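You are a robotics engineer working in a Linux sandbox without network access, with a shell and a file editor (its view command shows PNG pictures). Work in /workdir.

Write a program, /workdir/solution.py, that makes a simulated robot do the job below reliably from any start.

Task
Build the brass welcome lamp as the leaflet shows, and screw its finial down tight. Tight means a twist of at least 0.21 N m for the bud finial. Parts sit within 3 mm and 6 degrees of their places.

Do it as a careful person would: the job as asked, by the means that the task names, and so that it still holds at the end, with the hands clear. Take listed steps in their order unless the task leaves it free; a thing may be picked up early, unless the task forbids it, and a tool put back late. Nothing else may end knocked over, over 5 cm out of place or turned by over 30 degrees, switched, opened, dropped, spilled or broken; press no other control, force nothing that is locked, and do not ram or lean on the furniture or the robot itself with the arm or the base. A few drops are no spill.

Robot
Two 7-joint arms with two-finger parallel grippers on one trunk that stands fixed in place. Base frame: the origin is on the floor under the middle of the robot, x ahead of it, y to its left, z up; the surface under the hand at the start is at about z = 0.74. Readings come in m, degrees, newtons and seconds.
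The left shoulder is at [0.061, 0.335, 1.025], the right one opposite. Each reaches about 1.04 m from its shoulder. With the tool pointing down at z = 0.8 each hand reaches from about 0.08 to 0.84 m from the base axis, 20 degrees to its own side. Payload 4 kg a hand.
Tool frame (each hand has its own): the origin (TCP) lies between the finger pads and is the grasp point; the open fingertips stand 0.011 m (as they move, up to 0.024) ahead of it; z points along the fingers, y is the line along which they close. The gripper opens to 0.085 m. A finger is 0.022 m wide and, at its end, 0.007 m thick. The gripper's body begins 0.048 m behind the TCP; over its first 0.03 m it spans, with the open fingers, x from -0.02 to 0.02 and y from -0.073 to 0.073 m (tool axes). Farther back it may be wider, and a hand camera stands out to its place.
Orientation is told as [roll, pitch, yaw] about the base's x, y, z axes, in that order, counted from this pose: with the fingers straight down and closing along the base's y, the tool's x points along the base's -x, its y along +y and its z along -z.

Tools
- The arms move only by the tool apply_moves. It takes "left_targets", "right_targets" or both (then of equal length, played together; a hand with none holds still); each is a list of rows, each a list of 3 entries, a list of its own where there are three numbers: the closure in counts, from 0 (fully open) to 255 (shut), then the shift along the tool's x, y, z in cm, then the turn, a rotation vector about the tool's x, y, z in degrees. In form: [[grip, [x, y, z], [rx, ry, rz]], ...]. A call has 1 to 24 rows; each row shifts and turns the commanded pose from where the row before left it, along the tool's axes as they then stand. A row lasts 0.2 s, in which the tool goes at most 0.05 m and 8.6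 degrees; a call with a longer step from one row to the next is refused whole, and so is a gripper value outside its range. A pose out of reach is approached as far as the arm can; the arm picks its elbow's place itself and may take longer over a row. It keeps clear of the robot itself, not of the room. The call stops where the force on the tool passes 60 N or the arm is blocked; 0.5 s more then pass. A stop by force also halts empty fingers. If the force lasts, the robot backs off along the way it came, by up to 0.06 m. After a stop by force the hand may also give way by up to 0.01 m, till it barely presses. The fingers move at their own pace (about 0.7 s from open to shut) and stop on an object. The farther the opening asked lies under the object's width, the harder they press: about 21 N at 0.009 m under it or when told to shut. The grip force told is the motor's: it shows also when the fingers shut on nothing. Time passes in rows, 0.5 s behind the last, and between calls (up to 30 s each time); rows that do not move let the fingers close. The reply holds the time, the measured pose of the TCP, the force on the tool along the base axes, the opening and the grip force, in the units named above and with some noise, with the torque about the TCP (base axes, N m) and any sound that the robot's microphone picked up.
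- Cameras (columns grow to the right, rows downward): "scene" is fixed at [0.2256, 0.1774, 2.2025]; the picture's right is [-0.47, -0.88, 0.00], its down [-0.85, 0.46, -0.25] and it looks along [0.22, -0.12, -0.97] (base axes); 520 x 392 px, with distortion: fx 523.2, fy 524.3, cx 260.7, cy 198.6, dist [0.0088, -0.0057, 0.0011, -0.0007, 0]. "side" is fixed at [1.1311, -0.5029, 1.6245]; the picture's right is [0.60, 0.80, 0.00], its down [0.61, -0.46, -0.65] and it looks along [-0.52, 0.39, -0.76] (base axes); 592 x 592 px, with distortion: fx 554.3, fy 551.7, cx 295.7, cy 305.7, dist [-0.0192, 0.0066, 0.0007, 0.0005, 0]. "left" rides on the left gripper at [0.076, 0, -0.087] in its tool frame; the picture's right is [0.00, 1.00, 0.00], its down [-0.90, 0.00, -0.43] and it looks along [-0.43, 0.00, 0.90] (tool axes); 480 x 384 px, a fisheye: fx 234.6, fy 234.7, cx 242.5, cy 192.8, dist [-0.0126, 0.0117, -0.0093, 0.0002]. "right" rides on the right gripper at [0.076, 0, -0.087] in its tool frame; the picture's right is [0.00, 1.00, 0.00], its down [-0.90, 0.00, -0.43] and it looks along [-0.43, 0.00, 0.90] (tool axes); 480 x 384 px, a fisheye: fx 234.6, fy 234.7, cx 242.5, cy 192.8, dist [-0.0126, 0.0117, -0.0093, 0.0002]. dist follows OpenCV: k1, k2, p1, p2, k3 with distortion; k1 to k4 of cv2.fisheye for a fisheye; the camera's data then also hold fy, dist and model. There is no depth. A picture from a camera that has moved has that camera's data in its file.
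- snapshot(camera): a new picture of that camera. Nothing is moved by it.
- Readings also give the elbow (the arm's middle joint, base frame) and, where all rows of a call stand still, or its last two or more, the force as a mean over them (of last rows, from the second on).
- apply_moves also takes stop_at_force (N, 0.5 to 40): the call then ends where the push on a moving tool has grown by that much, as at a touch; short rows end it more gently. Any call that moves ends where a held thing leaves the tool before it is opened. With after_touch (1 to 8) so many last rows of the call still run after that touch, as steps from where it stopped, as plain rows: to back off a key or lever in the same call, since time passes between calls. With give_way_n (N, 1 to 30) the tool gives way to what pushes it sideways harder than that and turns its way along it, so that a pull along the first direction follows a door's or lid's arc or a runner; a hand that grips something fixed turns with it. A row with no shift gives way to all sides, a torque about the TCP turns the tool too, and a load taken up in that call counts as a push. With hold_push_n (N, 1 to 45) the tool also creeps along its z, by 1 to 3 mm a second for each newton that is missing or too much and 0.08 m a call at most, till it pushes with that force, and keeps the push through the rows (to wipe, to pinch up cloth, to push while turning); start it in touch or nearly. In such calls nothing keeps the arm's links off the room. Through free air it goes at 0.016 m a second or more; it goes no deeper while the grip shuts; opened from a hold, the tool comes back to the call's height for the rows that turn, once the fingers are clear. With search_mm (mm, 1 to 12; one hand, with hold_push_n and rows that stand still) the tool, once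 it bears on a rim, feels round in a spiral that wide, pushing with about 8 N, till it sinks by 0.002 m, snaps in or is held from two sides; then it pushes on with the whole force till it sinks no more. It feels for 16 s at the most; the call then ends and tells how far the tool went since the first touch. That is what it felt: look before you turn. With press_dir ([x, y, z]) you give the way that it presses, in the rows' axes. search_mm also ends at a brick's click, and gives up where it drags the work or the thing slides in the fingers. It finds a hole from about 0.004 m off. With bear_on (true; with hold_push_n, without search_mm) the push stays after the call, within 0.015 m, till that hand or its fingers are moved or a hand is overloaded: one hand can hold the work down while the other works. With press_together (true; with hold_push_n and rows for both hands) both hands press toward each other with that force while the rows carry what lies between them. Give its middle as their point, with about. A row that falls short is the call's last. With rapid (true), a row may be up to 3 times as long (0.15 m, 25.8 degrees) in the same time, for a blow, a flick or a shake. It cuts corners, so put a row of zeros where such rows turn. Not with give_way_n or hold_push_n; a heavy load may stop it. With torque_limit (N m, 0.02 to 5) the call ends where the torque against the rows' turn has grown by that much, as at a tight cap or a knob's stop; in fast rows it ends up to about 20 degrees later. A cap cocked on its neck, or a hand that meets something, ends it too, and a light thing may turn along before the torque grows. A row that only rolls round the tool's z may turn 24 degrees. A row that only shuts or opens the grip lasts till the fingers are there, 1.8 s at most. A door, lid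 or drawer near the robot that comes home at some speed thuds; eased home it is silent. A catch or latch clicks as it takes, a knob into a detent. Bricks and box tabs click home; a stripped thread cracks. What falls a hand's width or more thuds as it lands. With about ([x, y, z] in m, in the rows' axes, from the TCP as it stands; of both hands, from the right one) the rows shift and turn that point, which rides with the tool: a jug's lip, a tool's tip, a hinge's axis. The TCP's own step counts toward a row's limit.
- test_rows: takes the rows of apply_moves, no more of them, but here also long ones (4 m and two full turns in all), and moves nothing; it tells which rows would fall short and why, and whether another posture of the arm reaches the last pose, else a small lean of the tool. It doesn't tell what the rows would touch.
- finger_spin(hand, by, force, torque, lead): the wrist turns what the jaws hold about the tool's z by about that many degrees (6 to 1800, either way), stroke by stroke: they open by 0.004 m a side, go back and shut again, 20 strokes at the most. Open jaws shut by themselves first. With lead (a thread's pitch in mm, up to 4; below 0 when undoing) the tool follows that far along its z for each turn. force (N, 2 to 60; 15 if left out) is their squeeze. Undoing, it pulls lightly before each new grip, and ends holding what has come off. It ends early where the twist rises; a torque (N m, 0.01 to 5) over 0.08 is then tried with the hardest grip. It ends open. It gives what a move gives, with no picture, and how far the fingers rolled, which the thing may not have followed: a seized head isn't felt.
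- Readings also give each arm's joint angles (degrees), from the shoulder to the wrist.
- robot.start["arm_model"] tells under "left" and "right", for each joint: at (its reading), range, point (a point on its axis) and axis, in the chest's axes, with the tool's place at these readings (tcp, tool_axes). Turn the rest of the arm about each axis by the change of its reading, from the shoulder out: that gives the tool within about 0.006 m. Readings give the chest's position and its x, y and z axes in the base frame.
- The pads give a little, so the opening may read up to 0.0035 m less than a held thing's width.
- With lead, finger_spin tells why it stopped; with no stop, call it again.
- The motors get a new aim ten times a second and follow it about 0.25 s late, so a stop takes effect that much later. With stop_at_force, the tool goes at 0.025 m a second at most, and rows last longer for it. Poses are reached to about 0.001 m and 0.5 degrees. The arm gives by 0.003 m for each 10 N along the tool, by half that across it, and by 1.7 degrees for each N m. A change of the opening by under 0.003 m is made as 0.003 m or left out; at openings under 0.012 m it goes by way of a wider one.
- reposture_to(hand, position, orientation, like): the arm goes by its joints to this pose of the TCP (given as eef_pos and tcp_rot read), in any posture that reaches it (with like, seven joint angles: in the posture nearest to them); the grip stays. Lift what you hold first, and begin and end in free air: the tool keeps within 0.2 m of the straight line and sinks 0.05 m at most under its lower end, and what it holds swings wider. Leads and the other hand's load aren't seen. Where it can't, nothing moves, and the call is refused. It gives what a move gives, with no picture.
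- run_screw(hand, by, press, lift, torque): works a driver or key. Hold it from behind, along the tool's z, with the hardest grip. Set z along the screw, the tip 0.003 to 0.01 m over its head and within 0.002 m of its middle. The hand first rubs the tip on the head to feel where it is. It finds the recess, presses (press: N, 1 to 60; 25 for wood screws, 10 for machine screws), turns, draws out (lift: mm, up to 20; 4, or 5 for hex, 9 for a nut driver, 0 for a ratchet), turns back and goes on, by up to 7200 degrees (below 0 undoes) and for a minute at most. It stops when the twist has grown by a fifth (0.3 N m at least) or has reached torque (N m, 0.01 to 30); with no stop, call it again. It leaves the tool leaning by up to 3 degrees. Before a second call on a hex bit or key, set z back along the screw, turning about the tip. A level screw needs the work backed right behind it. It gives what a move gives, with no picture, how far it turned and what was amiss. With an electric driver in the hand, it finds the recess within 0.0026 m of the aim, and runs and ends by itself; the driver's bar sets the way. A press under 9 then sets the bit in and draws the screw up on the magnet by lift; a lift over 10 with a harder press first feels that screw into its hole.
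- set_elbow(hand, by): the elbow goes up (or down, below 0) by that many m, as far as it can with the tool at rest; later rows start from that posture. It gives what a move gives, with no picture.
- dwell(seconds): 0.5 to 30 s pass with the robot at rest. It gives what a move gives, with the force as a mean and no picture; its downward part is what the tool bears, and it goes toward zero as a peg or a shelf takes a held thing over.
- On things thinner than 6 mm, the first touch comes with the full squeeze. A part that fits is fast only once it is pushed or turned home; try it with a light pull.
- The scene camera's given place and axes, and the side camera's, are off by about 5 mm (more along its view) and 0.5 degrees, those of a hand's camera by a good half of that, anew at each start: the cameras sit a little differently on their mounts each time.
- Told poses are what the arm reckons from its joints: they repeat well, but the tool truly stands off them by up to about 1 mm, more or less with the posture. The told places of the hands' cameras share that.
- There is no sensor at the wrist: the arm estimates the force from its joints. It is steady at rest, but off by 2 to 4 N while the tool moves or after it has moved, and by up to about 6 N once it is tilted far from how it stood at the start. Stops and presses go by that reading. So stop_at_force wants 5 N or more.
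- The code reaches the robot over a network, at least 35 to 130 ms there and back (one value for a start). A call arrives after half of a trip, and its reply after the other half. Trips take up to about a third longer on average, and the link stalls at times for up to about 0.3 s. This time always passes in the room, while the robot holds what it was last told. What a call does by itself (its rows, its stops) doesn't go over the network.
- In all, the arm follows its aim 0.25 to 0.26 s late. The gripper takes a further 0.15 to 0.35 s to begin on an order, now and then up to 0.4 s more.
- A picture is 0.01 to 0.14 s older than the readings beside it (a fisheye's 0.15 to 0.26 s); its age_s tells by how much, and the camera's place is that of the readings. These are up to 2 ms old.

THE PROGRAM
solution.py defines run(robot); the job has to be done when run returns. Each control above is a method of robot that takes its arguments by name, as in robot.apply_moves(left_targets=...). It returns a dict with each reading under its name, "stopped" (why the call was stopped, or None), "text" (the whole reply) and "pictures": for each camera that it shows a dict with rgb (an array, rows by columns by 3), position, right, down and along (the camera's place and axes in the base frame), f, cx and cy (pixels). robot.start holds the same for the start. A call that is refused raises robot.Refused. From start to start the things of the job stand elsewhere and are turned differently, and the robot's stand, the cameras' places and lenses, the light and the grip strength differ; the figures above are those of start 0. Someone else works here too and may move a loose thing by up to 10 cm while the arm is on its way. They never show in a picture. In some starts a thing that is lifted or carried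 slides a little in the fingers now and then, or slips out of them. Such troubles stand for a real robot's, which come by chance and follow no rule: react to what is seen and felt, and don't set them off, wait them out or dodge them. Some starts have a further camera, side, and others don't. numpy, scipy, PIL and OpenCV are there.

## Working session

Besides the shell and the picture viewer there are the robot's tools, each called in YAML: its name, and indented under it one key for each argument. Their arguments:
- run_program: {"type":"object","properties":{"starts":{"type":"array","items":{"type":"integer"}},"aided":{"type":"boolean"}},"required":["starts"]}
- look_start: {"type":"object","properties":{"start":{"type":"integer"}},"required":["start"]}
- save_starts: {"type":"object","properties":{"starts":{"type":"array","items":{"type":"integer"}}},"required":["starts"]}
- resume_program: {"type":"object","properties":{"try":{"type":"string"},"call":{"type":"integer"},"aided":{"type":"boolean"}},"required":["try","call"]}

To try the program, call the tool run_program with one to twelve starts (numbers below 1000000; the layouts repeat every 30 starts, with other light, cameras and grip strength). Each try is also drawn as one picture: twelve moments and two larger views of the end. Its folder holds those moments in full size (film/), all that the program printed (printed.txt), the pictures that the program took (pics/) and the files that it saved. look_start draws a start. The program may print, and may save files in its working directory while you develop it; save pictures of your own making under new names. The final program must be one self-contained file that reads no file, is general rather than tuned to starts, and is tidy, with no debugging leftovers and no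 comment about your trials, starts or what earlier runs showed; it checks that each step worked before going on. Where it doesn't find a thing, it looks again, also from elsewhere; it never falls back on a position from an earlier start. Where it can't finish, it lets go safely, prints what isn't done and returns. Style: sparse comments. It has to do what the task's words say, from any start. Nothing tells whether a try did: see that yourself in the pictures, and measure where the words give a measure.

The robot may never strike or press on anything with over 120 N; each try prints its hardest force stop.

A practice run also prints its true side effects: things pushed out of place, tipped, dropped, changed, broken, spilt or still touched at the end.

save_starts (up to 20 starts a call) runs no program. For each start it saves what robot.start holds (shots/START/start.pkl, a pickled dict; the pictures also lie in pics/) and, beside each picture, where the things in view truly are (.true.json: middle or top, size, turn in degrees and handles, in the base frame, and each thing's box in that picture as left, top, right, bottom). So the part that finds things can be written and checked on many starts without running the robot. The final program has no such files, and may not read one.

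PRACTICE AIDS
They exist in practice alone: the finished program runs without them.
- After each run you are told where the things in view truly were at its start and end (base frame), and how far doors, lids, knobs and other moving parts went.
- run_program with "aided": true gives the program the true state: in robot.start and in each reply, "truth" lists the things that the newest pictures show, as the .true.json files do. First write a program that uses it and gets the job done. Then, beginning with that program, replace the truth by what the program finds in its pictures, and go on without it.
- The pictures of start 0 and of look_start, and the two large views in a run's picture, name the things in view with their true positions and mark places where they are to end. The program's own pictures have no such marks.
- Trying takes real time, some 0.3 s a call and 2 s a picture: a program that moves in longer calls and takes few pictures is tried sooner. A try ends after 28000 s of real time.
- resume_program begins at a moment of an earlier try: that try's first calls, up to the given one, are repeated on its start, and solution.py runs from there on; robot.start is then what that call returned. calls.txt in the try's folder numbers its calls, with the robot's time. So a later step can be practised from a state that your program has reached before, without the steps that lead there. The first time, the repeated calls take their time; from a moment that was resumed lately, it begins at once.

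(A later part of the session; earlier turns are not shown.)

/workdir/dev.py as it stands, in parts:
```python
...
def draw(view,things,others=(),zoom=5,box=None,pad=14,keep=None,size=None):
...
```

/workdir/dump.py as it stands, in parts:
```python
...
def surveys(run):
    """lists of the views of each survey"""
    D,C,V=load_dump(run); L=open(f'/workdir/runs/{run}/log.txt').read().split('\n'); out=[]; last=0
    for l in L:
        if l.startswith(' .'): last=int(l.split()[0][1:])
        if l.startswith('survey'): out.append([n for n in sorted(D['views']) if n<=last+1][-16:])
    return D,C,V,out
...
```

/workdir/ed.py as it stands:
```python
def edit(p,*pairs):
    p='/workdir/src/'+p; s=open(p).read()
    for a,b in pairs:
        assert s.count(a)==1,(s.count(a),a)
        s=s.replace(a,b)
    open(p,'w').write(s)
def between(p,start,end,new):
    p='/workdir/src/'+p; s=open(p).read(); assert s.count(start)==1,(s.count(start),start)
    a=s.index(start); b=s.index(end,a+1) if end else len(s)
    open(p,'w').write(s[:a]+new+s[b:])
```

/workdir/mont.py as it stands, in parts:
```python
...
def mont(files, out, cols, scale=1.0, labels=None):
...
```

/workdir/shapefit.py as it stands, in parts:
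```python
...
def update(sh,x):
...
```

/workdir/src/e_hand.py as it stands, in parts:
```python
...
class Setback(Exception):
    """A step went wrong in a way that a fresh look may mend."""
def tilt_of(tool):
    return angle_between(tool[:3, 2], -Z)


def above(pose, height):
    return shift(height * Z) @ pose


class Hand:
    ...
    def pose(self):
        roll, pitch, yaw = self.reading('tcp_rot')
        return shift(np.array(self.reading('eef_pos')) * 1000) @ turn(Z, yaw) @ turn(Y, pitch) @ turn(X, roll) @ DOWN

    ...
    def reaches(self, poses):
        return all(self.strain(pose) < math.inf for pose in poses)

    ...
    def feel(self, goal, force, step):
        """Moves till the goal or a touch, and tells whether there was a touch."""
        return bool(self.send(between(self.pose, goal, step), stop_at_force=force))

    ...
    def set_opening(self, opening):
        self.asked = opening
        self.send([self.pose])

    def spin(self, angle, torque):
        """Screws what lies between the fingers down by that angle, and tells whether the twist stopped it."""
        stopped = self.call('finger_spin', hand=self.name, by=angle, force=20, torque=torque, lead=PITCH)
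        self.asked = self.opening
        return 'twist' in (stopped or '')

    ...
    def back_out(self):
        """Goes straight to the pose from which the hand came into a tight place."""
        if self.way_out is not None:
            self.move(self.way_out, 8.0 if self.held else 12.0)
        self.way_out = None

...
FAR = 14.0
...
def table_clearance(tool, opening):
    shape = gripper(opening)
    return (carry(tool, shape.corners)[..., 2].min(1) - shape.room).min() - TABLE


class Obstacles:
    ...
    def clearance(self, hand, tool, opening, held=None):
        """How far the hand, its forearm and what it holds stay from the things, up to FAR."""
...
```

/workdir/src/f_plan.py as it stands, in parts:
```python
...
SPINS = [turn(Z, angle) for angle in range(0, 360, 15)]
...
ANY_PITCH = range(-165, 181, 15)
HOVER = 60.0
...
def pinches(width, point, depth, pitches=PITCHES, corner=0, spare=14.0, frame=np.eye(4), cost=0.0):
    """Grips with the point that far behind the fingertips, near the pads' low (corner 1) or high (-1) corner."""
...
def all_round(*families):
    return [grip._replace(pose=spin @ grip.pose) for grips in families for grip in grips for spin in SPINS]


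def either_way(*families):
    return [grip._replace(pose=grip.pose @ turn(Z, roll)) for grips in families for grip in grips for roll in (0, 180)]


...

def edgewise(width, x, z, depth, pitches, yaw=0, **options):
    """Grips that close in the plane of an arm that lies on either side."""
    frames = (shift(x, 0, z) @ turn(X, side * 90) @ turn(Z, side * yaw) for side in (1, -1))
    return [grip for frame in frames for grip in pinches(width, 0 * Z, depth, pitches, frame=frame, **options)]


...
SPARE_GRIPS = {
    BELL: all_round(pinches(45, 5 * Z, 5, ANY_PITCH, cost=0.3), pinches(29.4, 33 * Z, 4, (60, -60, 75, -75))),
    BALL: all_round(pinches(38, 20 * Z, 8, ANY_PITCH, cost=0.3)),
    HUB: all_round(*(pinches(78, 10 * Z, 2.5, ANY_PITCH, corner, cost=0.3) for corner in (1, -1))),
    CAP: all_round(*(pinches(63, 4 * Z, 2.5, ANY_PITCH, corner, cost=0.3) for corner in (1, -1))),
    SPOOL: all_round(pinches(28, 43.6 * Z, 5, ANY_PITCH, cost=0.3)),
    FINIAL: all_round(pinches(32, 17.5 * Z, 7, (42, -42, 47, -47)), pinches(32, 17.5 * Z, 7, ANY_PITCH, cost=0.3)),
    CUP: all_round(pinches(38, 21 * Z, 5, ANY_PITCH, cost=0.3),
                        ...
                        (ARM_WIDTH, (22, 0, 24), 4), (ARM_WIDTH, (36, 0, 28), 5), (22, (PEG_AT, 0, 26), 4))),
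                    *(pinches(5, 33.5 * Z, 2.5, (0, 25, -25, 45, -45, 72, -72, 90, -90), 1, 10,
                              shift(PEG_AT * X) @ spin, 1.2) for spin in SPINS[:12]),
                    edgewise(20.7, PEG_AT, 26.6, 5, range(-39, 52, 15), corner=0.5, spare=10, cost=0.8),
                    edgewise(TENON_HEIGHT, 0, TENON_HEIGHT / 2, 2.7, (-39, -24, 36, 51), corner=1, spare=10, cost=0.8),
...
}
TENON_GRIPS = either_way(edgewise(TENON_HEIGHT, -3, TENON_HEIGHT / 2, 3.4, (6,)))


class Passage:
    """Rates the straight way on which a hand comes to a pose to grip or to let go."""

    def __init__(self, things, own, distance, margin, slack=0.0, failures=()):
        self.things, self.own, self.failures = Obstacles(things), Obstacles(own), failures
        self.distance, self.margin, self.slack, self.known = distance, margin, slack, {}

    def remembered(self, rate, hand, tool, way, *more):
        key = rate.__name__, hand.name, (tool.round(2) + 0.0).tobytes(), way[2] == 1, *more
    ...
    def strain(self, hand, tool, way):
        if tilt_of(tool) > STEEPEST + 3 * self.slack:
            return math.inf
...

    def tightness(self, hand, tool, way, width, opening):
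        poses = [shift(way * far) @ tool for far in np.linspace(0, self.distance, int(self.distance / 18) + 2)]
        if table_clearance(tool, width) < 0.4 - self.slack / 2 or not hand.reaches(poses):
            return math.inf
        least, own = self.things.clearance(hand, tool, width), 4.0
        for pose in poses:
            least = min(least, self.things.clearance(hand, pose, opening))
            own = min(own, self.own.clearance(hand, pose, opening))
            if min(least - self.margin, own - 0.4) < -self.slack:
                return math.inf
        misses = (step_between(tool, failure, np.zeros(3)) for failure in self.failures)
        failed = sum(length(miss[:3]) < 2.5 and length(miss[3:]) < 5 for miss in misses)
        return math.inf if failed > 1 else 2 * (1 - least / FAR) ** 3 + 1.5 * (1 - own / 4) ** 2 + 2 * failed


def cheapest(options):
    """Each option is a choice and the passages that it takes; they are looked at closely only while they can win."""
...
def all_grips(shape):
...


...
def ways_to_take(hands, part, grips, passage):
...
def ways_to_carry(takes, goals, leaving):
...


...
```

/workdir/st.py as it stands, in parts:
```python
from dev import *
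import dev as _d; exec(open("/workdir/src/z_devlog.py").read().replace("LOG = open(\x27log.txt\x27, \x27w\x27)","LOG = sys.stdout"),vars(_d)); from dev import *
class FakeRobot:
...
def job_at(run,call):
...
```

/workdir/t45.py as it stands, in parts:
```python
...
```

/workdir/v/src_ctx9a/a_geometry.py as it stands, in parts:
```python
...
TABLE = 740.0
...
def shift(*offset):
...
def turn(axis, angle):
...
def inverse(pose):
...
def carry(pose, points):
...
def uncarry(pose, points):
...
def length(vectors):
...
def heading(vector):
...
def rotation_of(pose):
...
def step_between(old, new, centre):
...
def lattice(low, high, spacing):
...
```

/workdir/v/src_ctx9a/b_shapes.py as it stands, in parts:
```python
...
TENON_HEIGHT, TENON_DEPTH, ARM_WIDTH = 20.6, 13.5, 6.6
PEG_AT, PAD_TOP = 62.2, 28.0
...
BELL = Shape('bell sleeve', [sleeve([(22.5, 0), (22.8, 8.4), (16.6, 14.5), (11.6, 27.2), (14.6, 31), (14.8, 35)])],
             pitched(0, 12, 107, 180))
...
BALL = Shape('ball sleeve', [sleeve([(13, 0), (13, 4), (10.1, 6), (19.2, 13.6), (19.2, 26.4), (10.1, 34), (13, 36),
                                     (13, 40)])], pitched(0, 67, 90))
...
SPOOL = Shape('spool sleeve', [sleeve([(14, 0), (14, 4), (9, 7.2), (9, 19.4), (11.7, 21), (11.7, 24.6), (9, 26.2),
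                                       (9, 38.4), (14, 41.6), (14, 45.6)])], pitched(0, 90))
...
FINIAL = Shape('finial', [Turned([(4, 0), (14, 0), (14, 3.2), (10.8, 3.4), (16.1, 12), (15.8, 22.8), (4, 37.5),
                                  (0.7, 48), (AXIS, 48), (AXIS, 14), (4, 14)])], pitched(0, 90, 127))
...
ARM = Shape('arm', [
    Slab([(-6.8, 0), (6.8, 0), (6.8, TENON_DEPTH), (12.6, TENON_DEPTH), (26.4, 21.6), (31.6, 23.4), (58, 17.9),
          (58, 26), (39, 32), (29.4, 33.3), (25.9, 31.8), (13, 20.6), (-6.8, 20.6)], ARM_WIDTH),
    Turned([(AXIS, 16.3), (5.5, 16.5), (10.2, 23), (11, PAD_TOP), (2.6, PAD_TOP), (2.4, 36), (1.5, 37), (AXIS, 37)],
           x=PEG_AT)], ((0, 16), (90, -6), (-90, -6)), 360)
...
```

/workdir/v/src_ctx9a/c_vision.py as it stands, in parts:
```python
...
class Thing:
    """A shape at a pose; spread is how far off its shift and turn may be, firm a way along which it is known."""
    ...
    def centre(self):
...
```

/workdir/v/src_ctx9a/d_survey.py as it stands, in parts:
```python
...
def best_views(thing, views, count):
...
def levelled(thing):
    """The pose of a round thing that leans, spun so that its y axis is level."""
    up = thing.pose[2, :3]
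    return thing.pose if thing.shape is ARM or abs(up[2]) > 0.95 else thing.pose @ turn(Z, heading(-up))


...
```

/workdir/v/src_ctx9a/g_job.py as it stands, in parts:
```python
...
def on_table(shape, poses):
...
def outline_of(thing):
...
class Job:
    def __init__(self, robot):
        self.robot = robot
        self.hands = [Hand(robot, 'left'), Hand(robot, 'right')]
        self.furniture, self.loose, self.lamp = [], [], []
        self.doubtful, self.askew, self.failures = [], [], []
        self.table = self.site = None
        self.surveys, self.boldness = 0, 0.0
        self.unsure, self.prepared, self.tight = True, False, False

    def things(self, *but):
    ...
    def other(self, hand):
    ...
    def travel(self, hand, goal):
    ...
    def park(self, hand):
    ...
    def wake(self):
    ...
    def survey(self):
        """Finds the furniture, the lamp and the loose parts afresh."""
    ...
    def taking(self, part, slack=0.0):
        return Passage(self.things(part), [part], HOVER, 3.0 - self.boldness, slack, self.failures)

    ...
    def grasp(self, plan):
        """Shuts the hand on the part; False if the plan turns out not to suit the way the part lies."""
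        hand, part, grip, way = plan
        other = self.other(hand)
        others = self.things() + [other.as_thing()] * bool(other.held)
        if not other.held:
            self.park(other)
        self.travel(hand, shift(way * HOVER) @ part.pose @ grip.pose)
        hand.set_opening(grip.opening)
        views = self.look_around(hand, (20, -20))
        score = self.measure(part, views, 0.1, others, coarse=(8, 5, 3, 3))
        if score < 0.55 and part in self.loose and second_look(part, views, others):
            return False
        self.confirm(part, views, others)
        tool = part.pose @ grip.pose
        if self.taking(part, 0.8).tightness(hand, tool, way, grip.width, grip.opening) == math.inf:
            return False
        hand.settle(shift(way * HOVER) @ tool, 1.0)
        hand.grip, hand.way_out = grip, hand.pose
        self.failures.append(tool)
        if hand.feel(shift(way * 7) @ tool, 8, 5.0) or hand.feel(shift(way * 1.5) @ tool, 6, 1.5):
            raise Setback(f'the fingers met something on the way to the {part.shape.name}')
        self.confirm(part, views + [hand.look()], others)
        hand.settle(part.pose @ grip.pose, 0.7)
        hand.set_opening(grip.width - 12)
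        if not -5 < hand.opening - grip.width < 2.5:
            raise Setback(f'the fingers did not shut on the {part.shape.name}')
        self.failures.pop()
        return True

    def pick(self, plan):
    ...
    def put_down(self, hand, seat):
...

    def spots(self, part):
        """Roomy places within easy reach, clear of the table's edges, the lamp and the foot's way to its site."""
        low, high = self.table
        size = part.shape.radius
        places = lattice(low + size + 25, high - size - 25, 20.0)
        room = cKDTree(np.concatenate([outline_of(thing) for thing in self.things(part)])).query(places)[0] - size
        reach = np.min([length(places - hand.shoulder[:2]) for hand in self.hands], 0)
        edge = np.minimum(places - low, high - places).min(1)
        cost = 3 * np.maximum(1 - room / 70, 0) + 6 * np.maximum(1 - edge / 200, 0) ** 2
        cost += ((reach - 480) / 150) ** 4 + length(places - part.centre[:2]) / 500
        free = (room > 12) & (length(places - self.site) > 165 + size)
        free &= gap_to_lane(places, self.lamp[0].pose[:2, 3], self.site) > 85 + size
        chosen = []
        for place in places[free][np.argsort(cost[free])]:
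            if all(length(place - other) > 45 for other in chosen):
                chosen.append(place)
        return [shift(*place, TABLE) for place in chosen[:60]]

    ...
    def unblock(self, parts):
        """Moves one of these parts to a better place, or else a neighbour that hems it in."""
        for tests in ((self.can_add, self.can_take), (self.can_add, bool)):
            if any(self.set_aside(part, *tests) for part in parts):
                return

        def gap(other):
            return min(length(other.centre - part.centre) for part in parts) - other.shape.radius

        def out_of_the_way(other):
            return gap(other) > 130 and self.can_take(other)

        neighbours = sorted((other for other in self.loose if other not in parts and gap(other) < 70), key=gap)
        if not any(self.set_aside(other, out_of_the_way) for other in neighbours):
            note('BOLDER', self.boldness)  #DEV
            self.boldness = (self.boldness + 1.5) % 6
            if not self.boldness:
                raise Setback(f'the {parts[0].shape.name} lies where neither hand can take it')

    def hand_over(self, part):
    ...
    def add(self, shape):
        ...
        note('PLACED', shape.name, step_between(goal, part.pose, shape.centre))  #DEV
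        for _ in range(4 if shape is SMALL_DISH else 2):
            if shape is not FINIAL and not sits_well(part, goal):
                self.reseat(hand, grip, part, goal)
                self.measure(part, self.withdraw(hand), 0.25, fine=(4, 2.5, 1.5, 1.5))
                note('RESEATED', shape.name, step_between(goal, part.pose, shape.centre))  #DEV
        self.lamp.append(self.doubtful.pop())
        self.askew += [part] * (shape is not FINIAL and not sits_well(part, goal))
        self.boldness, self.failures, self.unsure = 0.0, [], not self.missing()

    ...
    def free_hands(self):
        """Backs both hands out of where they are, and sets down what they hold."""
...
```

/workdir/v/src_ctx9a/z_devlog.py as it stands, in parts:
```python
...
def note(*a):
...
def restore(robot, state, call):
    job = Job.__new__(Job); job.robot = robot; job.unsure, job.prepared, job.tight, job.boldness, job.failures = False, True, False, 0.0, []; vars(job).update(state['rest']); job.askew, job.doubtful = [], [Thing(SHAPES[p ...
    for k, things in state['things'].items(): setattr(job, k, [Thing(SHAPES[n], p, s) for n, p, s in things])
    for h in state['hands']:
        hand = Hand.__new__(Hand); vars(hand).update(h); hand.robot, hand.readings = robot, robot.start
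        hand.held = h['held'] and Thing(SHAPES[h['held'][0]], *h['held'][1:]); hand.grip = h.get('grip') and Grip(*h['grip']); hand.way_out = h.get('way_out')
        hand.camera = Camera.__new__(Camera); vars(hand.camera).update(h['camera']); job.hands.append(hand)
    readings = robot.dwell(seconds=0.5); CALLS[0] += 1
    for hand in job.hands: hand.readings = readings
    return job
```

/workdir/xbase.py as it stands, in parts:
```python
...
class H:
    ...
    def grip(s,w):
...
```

View /workdir/v/top.png

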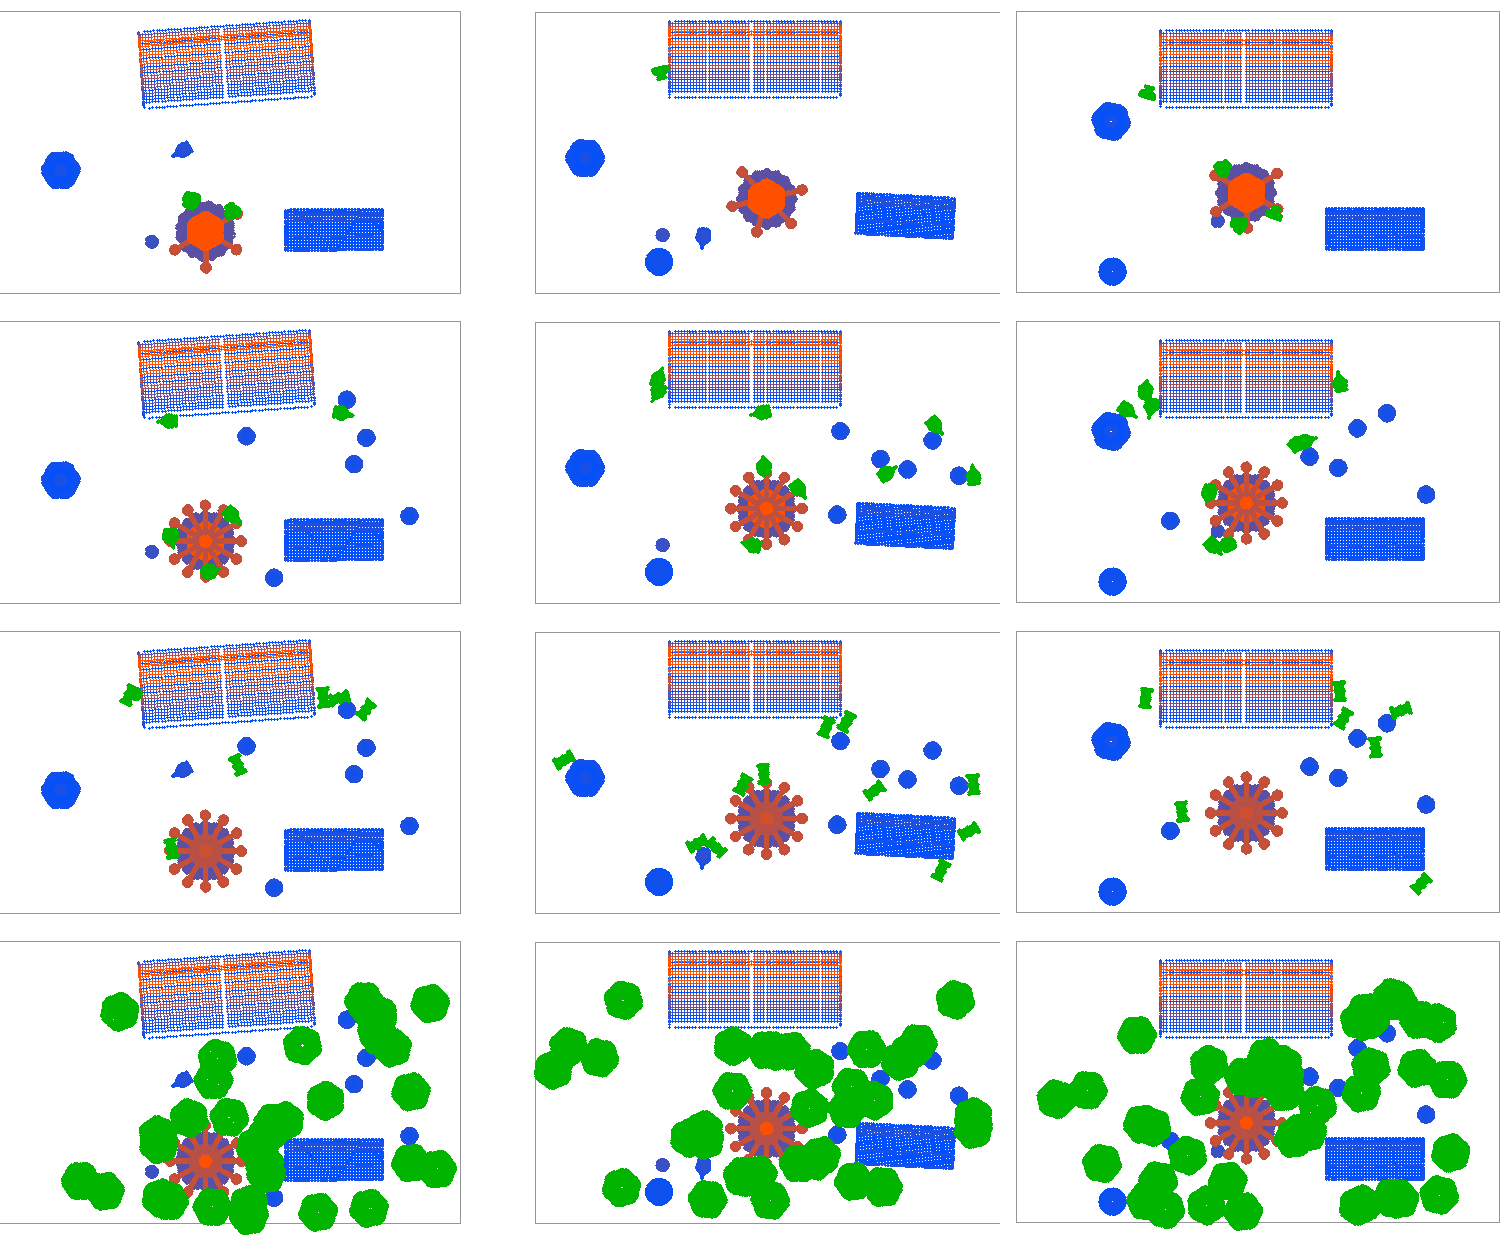

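```bash
cd /workdir; python3 - <<'EOF'
from ed import *
edit('f_plan.py',
('''def edgewise(''','''def endwise(shape):
    """Grips on the two ends of a round part that lies on its side."""
    return pinches(shape.high[2], 0 * Z, 5, (0,), spare=10, frame=shift(shape.centre[2] * Z) @ turn(X, 90), cost=1.0)


def edgewise('''),
('''    BELL: all_round(pinches(45, 5 * Z, 5, ANY_PITCH, cost=0.3), pinches(29.4, 33 * Z, 4, (60, -60, 75, -75))),
    BALL: all_round(pinches(38, 20 * Z, 8, ANY_PITCH, cost=0.3)),''',
'''    BELL: all_round(pinches(45, 5 * Z, 5, ANY_PITCH, cost=0.3), pinches(29.4, 33 * Z, 4, (60, -60, 75, -75)),
                    endwise(BELL)),
    BALL: all_round(pinches(38, 20 * Z, 8, ANY_PITCH, cost=0.3), endwise(BALL)),'''),
('''    SPOOL: all_round(pinches(28, 43.6 * Z, 5, ANY_PITCH, cost=0.3)),
    FINIAL: all_round(pinches(32, 17.5 * Z, 7, (42, -42, 47, -47)), pinches(32, 17.5 * Z, 7, ANY_PITCH, cost=0.3)),''',
'''    SPOOL: all_round(pinches(28, 43.6 * Z, 5, ANY_PITCH, cost=0.3), endwise(SPOOL)),
    FINIAL: all_round(pinches(32, 17.5 * Z, 7, (42, -42, 47, -47)), pinches(32, 17.5 * Z, 7, ANY_PITCH, cost=0.3),
                      endwise(FINIAL)),'''),
('''    return pinches(shape.high[2], 0 * Z, 5, (0,), spare=10, frame=shift(shape.centre[2] * Z) @ turn(X, 90), cost=1.0)
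''','''    frame = shift(shape.centre[2] * Z) @ turn(X, 90)
    return either_way(pinches(shape.high[2], 0 * Z, 4, (0,), spare=10, frame=frame, cost=1.0))
'''),
('''slack=0.0, failures=()):
        self.things, self.own, self.failures = Obstacles(things), Obstacles(own), failures''',
'''slack=0.0, tried=()):
        self.things, self.own, self.tried = Obstacles(things), Obstacles(own), tried'''),
('''        if table_clearance(tool, width) < 0.4 - self.slack / 2 or not hand.reaches(poses):
            return math.inf
''','''        alike = [other for other in self.tried if same_pinch(tool, other)]
        lowest = min(table_clearance(tool, width), table_clearance(tool, opening))
        if len(alike) > 2 or lowest < 0.4 - self.slack / 2 or not hand.reaches(poses):
            return math.inf
'''),
('''        misses = (step_between(tool, failure, np.zeros(3)) for failure in self.failures)
        failed = sum(length(miss[:3]) < 2.5 and length(miss[3:]) < 5 for miss in misses)
        return math.inf if failed > 1 else 2 * (1 - least / FAR) ** 3 + 1.5 * (1 - own / 4) ** 2 + 2 * failed
''','''        repeats = sum(length(rotation_of(inverse(tool) @ other)) < 8 for other in alike)
        return 2 * (1 - least / FAR) ** 3 + 1.5 * (1 - own / 4) ** 2 + 2 * repeats
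'''),
('''class Passage:''','''def same_pinch(first, second):
    """Whether the fingertips close on about the same place and along the same line in both poses."""
    return length(carry(first, 18 * Z) - carry(second, 18 * Z)) < 15 and abs(first[:3, 1] @ second[:3, 1]) > 0.975


class Passage:'''))
edit('g_job.py',
("self.doubtful, self.askew, self.failures = [], [], []","self.doubtful, self.askew, self.tried = [], [], []"),
("slack, self.failures)","slack, self.tried)"),
("        self.failures.append(tool)\n","        self.tried.append(tool)\n"),
("        self.failures.pop()\n",""),
("self.boldness, self.failures, self.unsure","self.boldness, self.tried, self.unsure"),
('''            if not self.boldness:
''','''            if not self.boldness:
                self.tried = []
'''))
edit('z_devlog.py',("job.boldness, job.failures = False, True, False, 0.0, []; vars(job).update(state['rest'])","job.boldness, job.tried = False, True, False, 0.0, state['rest'].get('failures', []); vars(job).update(state['rest'])"))
EOF
cat > t46.py <<'EOF'
from t27 import *
for run,call in (('035_start58',1346),('035_start61',1432),('035_start62',2127)):
    job=job_at(run,call); job.boldness=0; parts=[p for p in job.loose if p.shape is ARM]; print(run,len(parts))
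    job.pick=lambda plan:(print('   pick tilt',round(tilt_of(plan.part.pose@plan.grip.pose)),plan.way,plan.grip[1:]),False)[1]
    for k in range(4):
        t0=time.time(); b=job.boldness
        try: job.unblock(parts)
        except Setback as e: print(e); break
        print('   %.1fs'%(time.time()-t0))
        if job.boldness==b: break
EOF
python3 t46.py; for s in 60 61 62; do grep -E '^STEP|DROP' runs/035_start$s/log.txt | awk '/DROP arm/{b=""} {b=b"\n"$0} END{print b}' | head -8 | cut -c1-50; done
```

```text
035_start58 2
SET ASIDE arm [594.4 -24.  748.1] to [560.5 277.9] left (5, 15, 1.2) can_take tilt 90 90
   pick tilt 6 [0. 0. 1.] (5, 15, 1.2)
   2.4s
035_start61 1
BOLDER 0
   0.1s
BOLDER 1.5
   0.1s
BOLDER 3.0
   0.1s
BOLDER 4.5
the arm lies where neither hand can take it
035_start62 1
SET ASIDE arm [ 551.2 -111.4  748. ] to [529.5 311.6] left (20.7, 30.7, 0.9457851239669421) can_take tilt 90 90
   pick tilt 15 [0. 0. 1.] (20.7, 30.7, 0.9457851239669421)
   2.7s

DROP arm [ 699.5 -575.2  787.9] tilt 16
STEP survey call 530 cpu 230 clock 1021 MB 292
STEP arm call 588 cpu 254 clock 1098 MB 310
STEP arm call 633 cpu 255 clock 1162 MB 310
STEP survey call 648 cpu 255 clock 1178 MB 310
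STEP arm call 706 cpu 290 clock 1272 MB 316
STEP survey call 719 cpu 291 clock 1298 MB 316

DROP arm [745.1 -88.2 954.4] tilt 16
STEP survey call 1151 cpu 406 clock 1978 MB 343
STEP arm call 1208 cpu 433 clock 2060 MB 345
STEP arm call 1208 cpu 433 clock 2060 MB 345
STEP arm call 1208 cpu 433 clock 2060 MB 345
STEP arm call 1208 cpu 433 clock 2060 MB 345
STEP survey call 1208 cpu 433 clock 2060 MB 345

DROP arm [ 400.3 -448.   830. ] tilt 90
STEP survey call 1480 cpu 695 clock 2570 MB 367
STEP arm call 1537 cpu 733 clock 2657 MB 381
STEP arm call 1597 cpu 736 clock 2743 MB 381
STEP arm call 1644 cpu 737 clock 2797 MB 381
STEP arm call 1705 cpu 741 clock 2876 MB 381
STEP arm call 1756 cpu 743 clock 2971 MB 381
```

```bash
cd /workdir; python3 - <<'EOF'
from ed import *
edit('f_plan.py',
('''def edgewise(''','''def on_peg(height, pitches, corner, yaws):
    frames = (shift(PEG_AT * X) @ turn(Z, yaw) for yaw in yaws)
    return [grip for frame in frames for grip in pinches(5, height * Z, 2.5, pitches, corner, 10, frame, 1.2)]


def edgewise('''),
('''                    *(pinches(5, 33.5 * Z, 2.5, (0, 25, -25, 45, -45, 72, -72, 90, -90), 1, 10,
                              shift(PEG_AT * X) @ spin, 1.2) for spin in SPINS[:12]),
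''','''                    on_peg(33.5, (0, 25, -25, 45, -45, 72, -72, 90, -90), 1, range(0, 180, 15)),
                    on_peg(36, (55, -55, 60, -60), 0.4, (84, 96)),
'''))
EOF
python3 t45.py | grep '^5 1' | tail -12; cat > t47.py <<'EOF'
from t27 import *
job=job_at('035_start61',1432); p=[p for p in job.loose if p.shape is ARM][0]; print(p.pose.round(2)); job.boldness=4.5
T=job.taking(p); out=[]
for c,plan,ps in ways_to_take(job.hands,p,all_grips(ARM),T):
    tool=ps[0][2]; g=plan.grip
    out.append((plan.hand.name,g.width,round(tilt_of(tool)),plan.way[2].round(1),'strain %.1f table %.1f things %.1f own %.1f'%(T.strain(plan.hand,tool,plan.way),min(table_clearance(tool,g.width),table_clearance(tool,g.opening)),T.things.clearance(plan.hand,tool,g.opening),T.own.clearance(plan.hand,tool,g.opening))))
for o in out:
    if float(o[4].split()[3])>-3: print(*o)
EOF
python3 t47.py; grep -A3 -i 'arm' runs/035_start61/printed.txt | head
```

```text
5 1 tilt 19 lean [-1. -3.] table 1.4 own 0.1 open 2.1
5 1 tilt 6 lean [-1.  0.] table 7.4 own 0.1 open 1.9
5 1 tilt 49 lean [-3. -7.] table -7.5 own 0.0 open 1.4
5 1 tilt 27 lean [-3. -3.] table -0.6 own 0.1 open 2.1
5 1 tilt 21 lean [-4. -0.] table 5.1 own 0.1 open 1.6
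5 1 tilt 40 lean [-6. -3.] table -1.8 own 0.1 open 2.8
5 1 tilt 36 lean [-6. -0.] table 3.1 own 0.1 open 1.0
5 1 tilt 51 lean [-8. -0.] table -12.7 own 0.2 open -0.1
5 1 tilt 35 lean [-0. -6.] table 0.5 own 0.1 open 0.1
5 1 tilt 30 lean [-0. -5.] table 1.5 own -0.0 open -0.0
5 1 tilt 37 lean [-2. -6.] table -1.3 own 0.1 open 0.5
5 1 tilt 32 lean [-2. -5.] table -0.4 own 0.1 open 0.1
[[  0.2  -0.1  -1.  820.5]
 [ -1.    0.   -0.2  -5.5]
 [  0.    1.   -0.1 749.7]
 [  0.    0.    0.    1. ]]
left 20.7 42 1.0 strain 0.6 table -2.6 things -9.1 own 5.0
left 20.7 42 0.7 strain 0.6 table -2.6 things -9.1 own 5.0
left 20.7 42 1.0 strain 0.6 table -2.6 things -9.1 own 5.0
left 20.7 42 0.7 strain 0.6 table -2.6 things -9.1 own 5.0
left 20.6 42 1.0 strain 0.4 table 2.0 things -9.1 own 4.9
left 20.6 42 0.7 strain 0.3 table 2.0 things -9.1 own 4.9
left 20.6 42 1.0 strain 0.4 table 2.0 things -9.1 own 4.9
left 20.6 42 0.7 strain 0.4 table 2.0 things -9.1 own 4.9
left 20.6 27 1.0 strain 1.2 table 2.0 things -7.5 own 2.3
left 20.6 27 0.9 strain 1.0 table 2.0 things -7.5 own 2.3
left 20.6 27 1.0 strain 0.9 table 2.0 things -7.5 own 2.3
left 20.6 27 0.9 strain 0.8 table 2.0 things -7.5 own 2.3
Stopped: the arm lies where neither hand can take it
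Not done: arm: 1 not on the lamp; hub cap: 1 not on the lamp; spool sleeve: 1 not on the lamp; small dish: 1 not on the lamp; finial: 1 not on the lamp; oil cup: 6 not on the lamp; finial: not tight
drops {'bell sleeve': 1, 'large dish': 1, 'ball sleeve': 1, 'arm': 4}
```

```bash
cd /workdir; cat > t48.py <<'EOF'
from dump import *
import st
D,C,V,S=surveys('035_start61'); job=st.job_at('035_start61',1432); p=[p for p in job.loose if p.shape.name=='arm'][0]
p=Thing(ARM,p.pose); views=best_views(p,[V[n] for n in S[-1]],3); ims=[]
for v in views: ims.append(draw(v,[p],[],size=(400,400)))
mont(ims,'/workdir/v/d.png',3)
EOF
python3 t48.py; sed -n 140,303p src/c_vision.py
```

```text
# ---------------------------------------------------------------- fitting shapes to edges

RESTING = np.array([20, 20, 0.4, 0.2, 0.2, 30])
LYING = np.array([20, 20, 0.8, 6, 6, 30])
LOOSE = np.array([20, 20, 8, 15, 15, 30.0])


class Thing:
    """A shape at a pose; spread is how far off its shift and turn may be, firm a way along which it is known."""

    def __init__(self, shape, pose, spread=RESTING, firm=np.zeros(3)):
        self.shape, self.pose, self.spread, self.firm = shape, pose, spread, firm

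    @property
    def centre(self):
        return carry(self.pose, self.shape.centre)

    @property
    def stiffness(self):
        """How firmly a fit holds on to the present pose; a round thing never spins."""
        spin = self.pose[:3, 2] * (self.shape.period == 0)
        return np.diag(self.spread ** -2.0) + block_diag(np.outer(self.firm, self.firm), 100 * np.outer(spin, spin))

    def distance(self, points):
        return self.shape.distance(uncarry(self.pose, points))

    def pierced(self, starts, ways, depth, far=math.inf):
        """Which rays of that length get at least that deep into the thing."""
        middle = np.einsum('ni,ni->n', self.centre - starts, ways)
        miss = length(starts + ways * middle[:, None] - self.centre)
        half = np.sqrt(np.maximum((self.shape.radius + 1) ** 2 - miss ** 2, 0))
        at, end = np.maximum(middle - half, 0), np.minimum(middle + half, far)
        hit, going = np.zeros(len(starts), bool), np.flatnonzero(end > at)
        starts, ways = uncarry(self.pose, starts), ways @ self.pose[:3, :3]
        while len(going):
            steps = at[going, None] + 1.1 * np.arange(6)
            gap = self.shape.distance(starts[going, None] + ways[going, None] * steps[..., None])
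            hit[going] = gap.min(1) < -depth
            at[going] = steps[:, -1] + np.maximum(gap[:, -1] * 0.8, 1.1)
            going = going[~hit[going] & (at[going] < end[going])]
        return hit


class Edges:
    """The edges of a thing that one view should show, and where the picture has them."""

    def __init__(self, thing, view, others=(), creases=True, keep=None, most=260):
        self.thing, self.view = thing, view
        shape = thing.shape
        ways = unit(uncarry(thing.pose, view.eye) - shape.points)
        front = np.einsum('nki,ni->nk', shape.faces, ways) > 0
        contour = front[:, 0] != front[:, 1]
        chosen = contour | (creases & shape.sharp & front.all(1))
        if keep is not None:
            chosen &= keep(shape.points)
        index = np.flatnonzero(chosen)
        span = length(np.cross(shape.along[index], ways[index]))
        index = index[span > 0.3 * length(shape.along[index])]
        index = index[view.sees(carry(thing.pose, shape.points[index]), 1.5)]
        stride = len(index) // (2 * most) + 1
        index = index[::stride]
        points = carry(thing.pose, shape.points[index])
        ways = unit(view.eye - points)
        across = unit(np.cross(shape.along[index] @ thing.pose[:3, :3].T, ways))
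        outward = shape.faces[index].sum(1) @ thing.pose[:3, :3].T
        across *= np.where(np.einsum('ni,ni->n', across, outward) < 0, -1, 1)[:, None]
        shown = ~thing.pierced(points + 1.5 * ways + 0.15 * unit(outward), ways, 0.2)
        for other in others:
            if other is not thing:
                shown &= ~other.pierced(points + 3 * ways, ways, -0.6, length(view.eye - points))
        self.index, points, ways, across = index[shown], points[shown], ways[shown], across[shown]
        self.across = across @ thing.pose[:3, :3]
        self.outer = (contour & shape.brass)[self.index] & ~thing.pierced(points + 1.2 * across, -ways, 0.0)
        for other in others:
            if not creases and other is not thing and other.shape in KIT:
                self.outer &= ~other.pierced(points + 1.2 * across, -ways, 0.0)
        pixels = length(np.cross(shape.along[self.index] @ thing.pose[:3, :3].T, ways)) * stride
        self.span = np.minimum(pixels * view.camera.focal[0] / length(view.eye - points), 4.0)

    def measure(self, reach, by_colour=False):
        """Sets the offset in pixels of each edge, its weight, and the pixels per mm across it."""
        pose, view = self.thing.pose, self.view
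        self.points = carry(pose, self.thing.shape.points[self.index])
        across = self.across @ pose[:3, :3].T
        self.pixels = view.project(self.points)
        tangent = unit(view.project(self.points + 0.1 * self.thing.shape.along[self.index] @ pose[:3, :3].T)
                       - self.pixels)
        self.normal = np.stack([tangent[:, 1], -tangent[:, 0]], 1)
        gain = np.einsum('ni,ni->n', view.project(self.points + 0.1 * across) - self.pixels, self.normal) / 0.1
        self.normal *= np.sign(gain)[:, None]
        self.gain = across * np.abs(gain)[:, None]
        self.offset, found = find_edges(view.maps, self.pixels, self.normal, reach, self.outer, by_colour)
        self.weight = self.span * found * (self.outer if by_colour else np.where(self.outer, 1.0, 0.6))

    def slopes(self, pivot):
        return np.hstack([self.gain, np.cross(self.points - pivot, self.gain) * math.radians(1)])

    def robust_weight(self, offset, scale):
        """Weights that ignore stray matches; a whole view is never trusted beyond about 0.3 pixels."""
        weight = self.weight * np.maximum(1 - (offset / scale) ** 2, 0) ** 2
        return weight * 25 / (25 + self.span.sum())


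def find_edges(maps, pixels, normals, reach, outer, by_colour):
    if not len(pixels):
        return np.zeros(0), np.zeros(0)
    steps = np.arange(-math.ceil(2 * reach) - 2, math.ceil(2 * reach) + 3) * 0.5
    profile = read(maps, pixels[:, None] + normals[:, None] * steps[:, None], cv2.INTER_CUBIC)
    slope, steps = profile[:, 2:] - profile[:, :-2], steps[1:-1]
    if by_colour:
        response = np.maximum(-slope[..., 2], 0) * 40
    else:
        response = np.hypot(slope[..., 0], slope[..., 1])
        response *= np.where(outer[:, None] & (slope[..., 2] > 0.08), 0.3, 1)
    inner = response[:, 1:-1]
    peak = (inner >= response[:, :-2]) & (inner > response[:, 2:])
    best = (np.sqrt(inner) * peak * np.exp(-0.5 * (steps[1:-1] / reach) ** 2)).argmax(1)
    rows = np.arange(len(pixels))
    before, top, after = (response[rows, best + k] for k in range(3))
    offset = steps[best + 1] + 0.25 * (before - after) / np.minimum(before - 2 * top + after, -1e-6)
    found = peak[rows, best] * np.clip((top - 2.5) / 6, 0, 1)
    return np.where(found > 0, offset, 0), found


def align(thing, edges, reach, prior, by_colour=False):
    """One robust least squares step of the thing's pose toward the edges found."""
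    for part in edges:
        part.measure(reach, by_colour)
    pivot = thing.centre
    slopes = [part.slopes(pivot) for part in edges]
    pull = step_between(thing.pose, prior, thing.shape.centre)
    step, stiffness = np.zeros(6), thing.stiffness
    for scale in np.array([2.0, 1.3, 0.9, 0.7]) * reach:
        matrix, vector = stiffness, stiffness @ pull
        for part, slope in zip(edges, slopes):
            weight = part.robust_weight(part.offset - slope @ step, max(scale, 1.0))
            matrix, vector = matrix + (slope.T * weight) @ slope, vector + (slope.T * weight) @ part.offset
        step = np.linalg.solve(matrix, vector)
    thing.pose = nudged(thing.pose, step, pivot)
    thing.doubt = np.sqrt(np.diag(np.linalg.inv(matrix)))  #DEV


def agreement(edges, tolerance, by_colour=False):
    """The share of the expected edges that the pictures show in the right place."""
    hits = expected = 0.0
    for part in edges:
        part.measure(2 * tolerance, by_colour)
        hits += part.weight @ np.exp(-0.5 * (part.offset / tolerance) ** 2)
        expected += part.span @ (part.outer if by_colour else np.where(part.outer, 1.0, 0.6))
    return hits / (expected + 10)


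def fit(thing, views, others=(), coarse=(), fine=(2.5, 1.5, 1.5), keep=None):
    """Moves the thing onto its edges, first by colour alone, and tells how well they agree."""
    prior = thing.pose
    for reaches, by_colour in ((coarse, True), (fine, False)):
        for count, reach in enumerate(reaches):
            if count % 2 == 0:
                edges = [Edges(thing, view, others, not by_colour, keep) for view in views]
            align(thing, edges, reach, prior, by_colour)
    return agreement(edges, 0.8, not fine)
```

View /workdir/v/d.png

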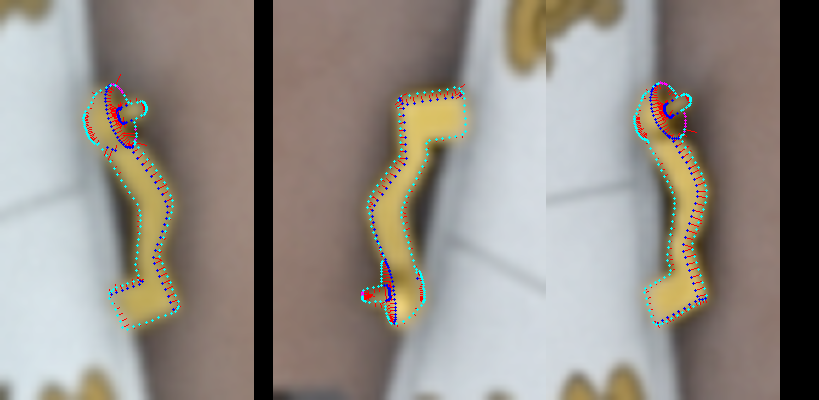

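```bash
cd /workdir; python3 - <<'EOF'
from ed import *
edit('f_plan.py',("on_peg(36, (55","on_peg(36.6, (55"))
edit('d_survey.py',('''    """The pose of a round thing that leans, spun so that its y axis is level."""
    up = thing.pose[2, :3]
    return thing.pose if thing.shape is ARM or abs(up[2]) > 0.95 else thing.pose @ turn(Z, heading(-up))
''','''    """The thing's pose, not sunk into the table and, if it is round and leans, spun so that its y axis is level."""
    up, lowest = thing.pose[2, :3], carry(thing.pose, thing.shape.points)[:, 2].min()
    pose = shift(max(TABLE - 0.5 - lowest, 0) * Z) @ thing.pose
    return pose if thing.shape is ARM or abs(up[2]) > 0.95 else pose @ turn(Z, heading(-up))
'''))
EOF
sed -i 's/print(p.pose.round(2));/p.pose=levelled(p); print(p.pose.round(2));/' t47.py; python3 t47.py | grep -v '^left 20'; python3 t45.py | grep '^5 1' | tail -4; grep -n levelled src/*
```

```text
[[  0.2  -0.1  -1.  820.5]
 [ -1.    0.   -0.2  -5.5]
 [  0.    1.   -0.1 752.1]
 [  0.    0.    0.    1. ]]
left 5 39 0.8 strain 1.6 table -2.9 things 5.4 own 0.2
left 5 39 0.8 strain 1.4 table -2.9 things 6.3 own 0.2
right 5 26 1.0 strain 0.2 table -2.2 things 11.8 own 2.1
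right 5 26 0.9 strain 0.2 table -2.2 things 11.8 own 2.1
5 1 tilt 35 lean [-0. -6.] table 0.5 own 0.1 open 0.3
5 1 tilt 30 lean [-0. -5.] table 1.5 own 0.1 open 0.2
5 1 tilt 37 lean [-2. -6.] table -1.3 own 0.1 open 1.0
5 1 tilt 32 lean [-2. -5.] table -0.4 own 0.1 open 0.5
src/d_survey.py:238:                thing.score, thing.pose = score, levelled(thing)
src/d_survey.py:260:    part.pose, part.spread = levelled(best), best.spread
src/d_survey.py:289:def levelled(thing):
```

```bash
cd /workdir; python3 - <<'EOF'
from ed import *
edit('f_plan.py',('''TENON_GRIPS = either_way(''','''PRESSES = all_round(pinches(0, 0 * Z, 0, corner=0.8, spare=0))
TENON_GRIPS = either_way('''))
between('g_job.py','''    def spots(self, part):''','''        free &= gap_to_lane''','''    def rate_places(self, part, places):
        """The room that the part would have at these places, and a cost for crowding, table edges and long reach."""
        low, high = self.table
        others = cKDTree(np.concatenate([outline_of(thing) for thing in self.things(part)]))
        room = others.query(places)[0] - part.shape.radius
        reach = np.min([length(places - hand.shoulder[:2]) for hand in self.hands], 0)
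        edge = np.minimum(places - low, high - places).min(1)
        cost = 3 * np.maximum(1 - room / 70, 0) + 6 * np.maximum(1 - edge / 200, 0) ** 2
        return room, cost + ((reach - 480) / 150) ** 4 + length(places - part.centre[:2]) / 500

    def spots(self, part):
        """Good places for the part, clear of the lamp and of the foot's way to its site."""
        size = part.shape.radius
        places = lattice(self.table[0] + size + 25, self.table[1] - size - 25, 20.0)
        room, cost = self.rate_places(part, places)
        free = (room > 12) & (length(places - self.site) > 165 + size)
''')
edit('g_job.py',('''                self.tried = []
                raise Setback(f'the {parts[0].shape.name} lies where neither hand can take it')
''','''                self.tried = []
                any(self.drag(part) for part in parts)
                raise Setback(f'the {parts[0].shape.name} lies where neither hand can take it')

    def drag(self, part):
        """Draws a part toward open space under the shut fingertips; False if they cannot get at it."""
        points = carry(part.pose, part.shape.skin)
        apart = length(points[:, :2] - part.centre[:2])
        points = points[apart < apart.min() + 9]
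        top = Thing(part.shape, shift(*points[:, :2].mean(0), points[:, 2].max() + 2))
        ways = np.array([50 * spin[:3, 0] for spin in SPINS])
        way = shift(ways[self.rate_places(part, (part.centre + ways)[:, :2])[1].argmin()])
        passage = Passage(self.things(part), [], HOVER, 2.0)
        _, plan = cheapest((cost, plan, passages + [(passage, plan.hand, way @ top.pose @ plan.grip.pose, Z, 0, 0)])
                           for cost, plan, passages in ways_to_take(self.hands, top, PRESSES, passage))
        if plan is None:
            return False
        hand, tool = plan.hand, top.pose @ plan.grip.pose
        note('DRAG', part.shape.name, part.centre, hand.name, way[:3, 3], round(tilt_of(tool)))  #DEV
        self.park(self.other(hand))
        hand.set_opening(0)
        self.travel(hand, shift(plan.way * HOVER) @ tool)
        hand.way_out = hand.pose
        if not hand.feel(tool, 6, 3.0):
            hand.feel(above(tool, max(1.5 - table_clearance(tool, 0), -10)), 6, 0.7)
        hand.feel(way @ hand.pose, 25, 4.0)
        hand.way_out = above(hand.pose, HOVER)
        hand.back_out()
        return True
'''))
EOF
cat > t49.py <<'EOF'
from t27 import *
job=job_at('035_start61',1432); p=[p for p in job.loose if p.shape is ARM][0]; p.pose=levelled(p)
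job.park=lambda h: 1/0
try: print(job.drag(p))
except ZeroDivisionError: pass
EOF
python3 t49.py
cat > harness.py <<'EOF'

# practice only: tries each spare grip and the drag
MAX_SETBACKS = 60
def harness(job):
    job.wake(); job.survey(); job.site = job.lamp[0].pose[:2, 3]
    rng = np.random.default_rng(3)
    def lying(): return [p for p in job.loose if p.shape is ARM and p.pose[2, 2] < 0.7][0]
    def move(get, pick, name):
        for attempt in range(2):
            try:
                part = get()
                grips = [g for g in all_grips(part.shape) if pick(g, part.pose @ g.pose)]
                takes = [t for t in ways_to_take(job.hands, part, grips, job.taking(part)) if cheapest([t])[1]]
                leaving = job.leaving(on_table(part.shape, []), part); plan = None
                for rest, spot in itertools.product(part.shape.rests[::-1], job.spots(part)[:3]):
                    seat = on_table(part.shape, [spot @ spin @ rest for spin in SPINS[::2]])
                    _, plan = cheapest(ways_to_carry(takes, seat.poses, leaving))
                    if plan: break
                if not plan: note('TEST', name, 'no plan', len(takes)); return
                note('TEST', name, plan.hand.name, plan.grip[1:], 'tilt', round(tilt_of(part.pose @ plan.grip.pose)))
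                if job.pick(plan): job.put_down(plan.hand, seat); note('TEST OK', name); return
            except Setback as e:
                note('TEST FAILED', name, e); job.free_hands(); job.survey(); return
    def lean(tool): return uncarry(lying().pose, tool[:3, 3] - 100 * tool[:3, 2]) - uncarry(lying().pose, tool[:3, 3])
    def drag(get):
        try:
            part = get(); before = part.centre
            note('TEST drag', part.shape.name, job.drag(part)); job.survey()
            note('TEST dragged', min((p.centre - before for p in job.loose if p.shape is part.shape), key=length))
        except Setback as e: note('TEST FAILED drag', e)
    kind = lambda shape: lambda: [p for p in job.loose if p.shape is shape][0]
    move(lying, lambda g, t: g.width == 5 and tilt_of(t) < 12, 'peg upright')
    move(lying, lambda g, t: g.width == 5 and tilt_of(t) > 27 and abs(lean(t)[0]) > 40, 'peg rolled')
    move(lying, lambda g, t: g.width == 5 and lean(t)[2] > 45, 'peg from tip')
    move(lying, lambda g, t: g.width == 20.7 and tilt_of(t) < 20, 'pad upright')
    move(lying, lambda g, t: g.width == 20.7 and lean(t)[0] > 60, 'pad +x')
    move(lying, lambda g, t: g.width == 20.7 and lean(t)[0] < -60, 'pad -x')
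    move(lying, lambda g, t: g.width == TENON_HEIGHT and lean(t)[0] > 60, 'tenon +x')
    move(lying, lambda g, t: g.width == TENON_HEIGHT and lean(t)[0] < -60, 'tenon -x')
    move(lying, lambda g, t: g.width == 13.6, 'tenon ends')
    drag(lying)
    move(kind(FINIAL), lambda g, t: g.cost >= 1 and g.width > 45, 'finial ends')
    drag(kind(FINIAL))
    for shape in (SPOOL, BALL, BELL):
        move(kind(shape), lambda g, t: tilt_of(t) > 35, shape.name + ' lay')
        move(kind(shape), lambda g, t: abs(g.pose[2, 1]) > 0.9, shape.name + ' ends')
Job.build = harness
EOF
python3 build.py harness.py
```

```text
DRAG arm [810.6 -42.2 750.6] right [-48.3 -12.9   0. ] 20
2250 lines
```

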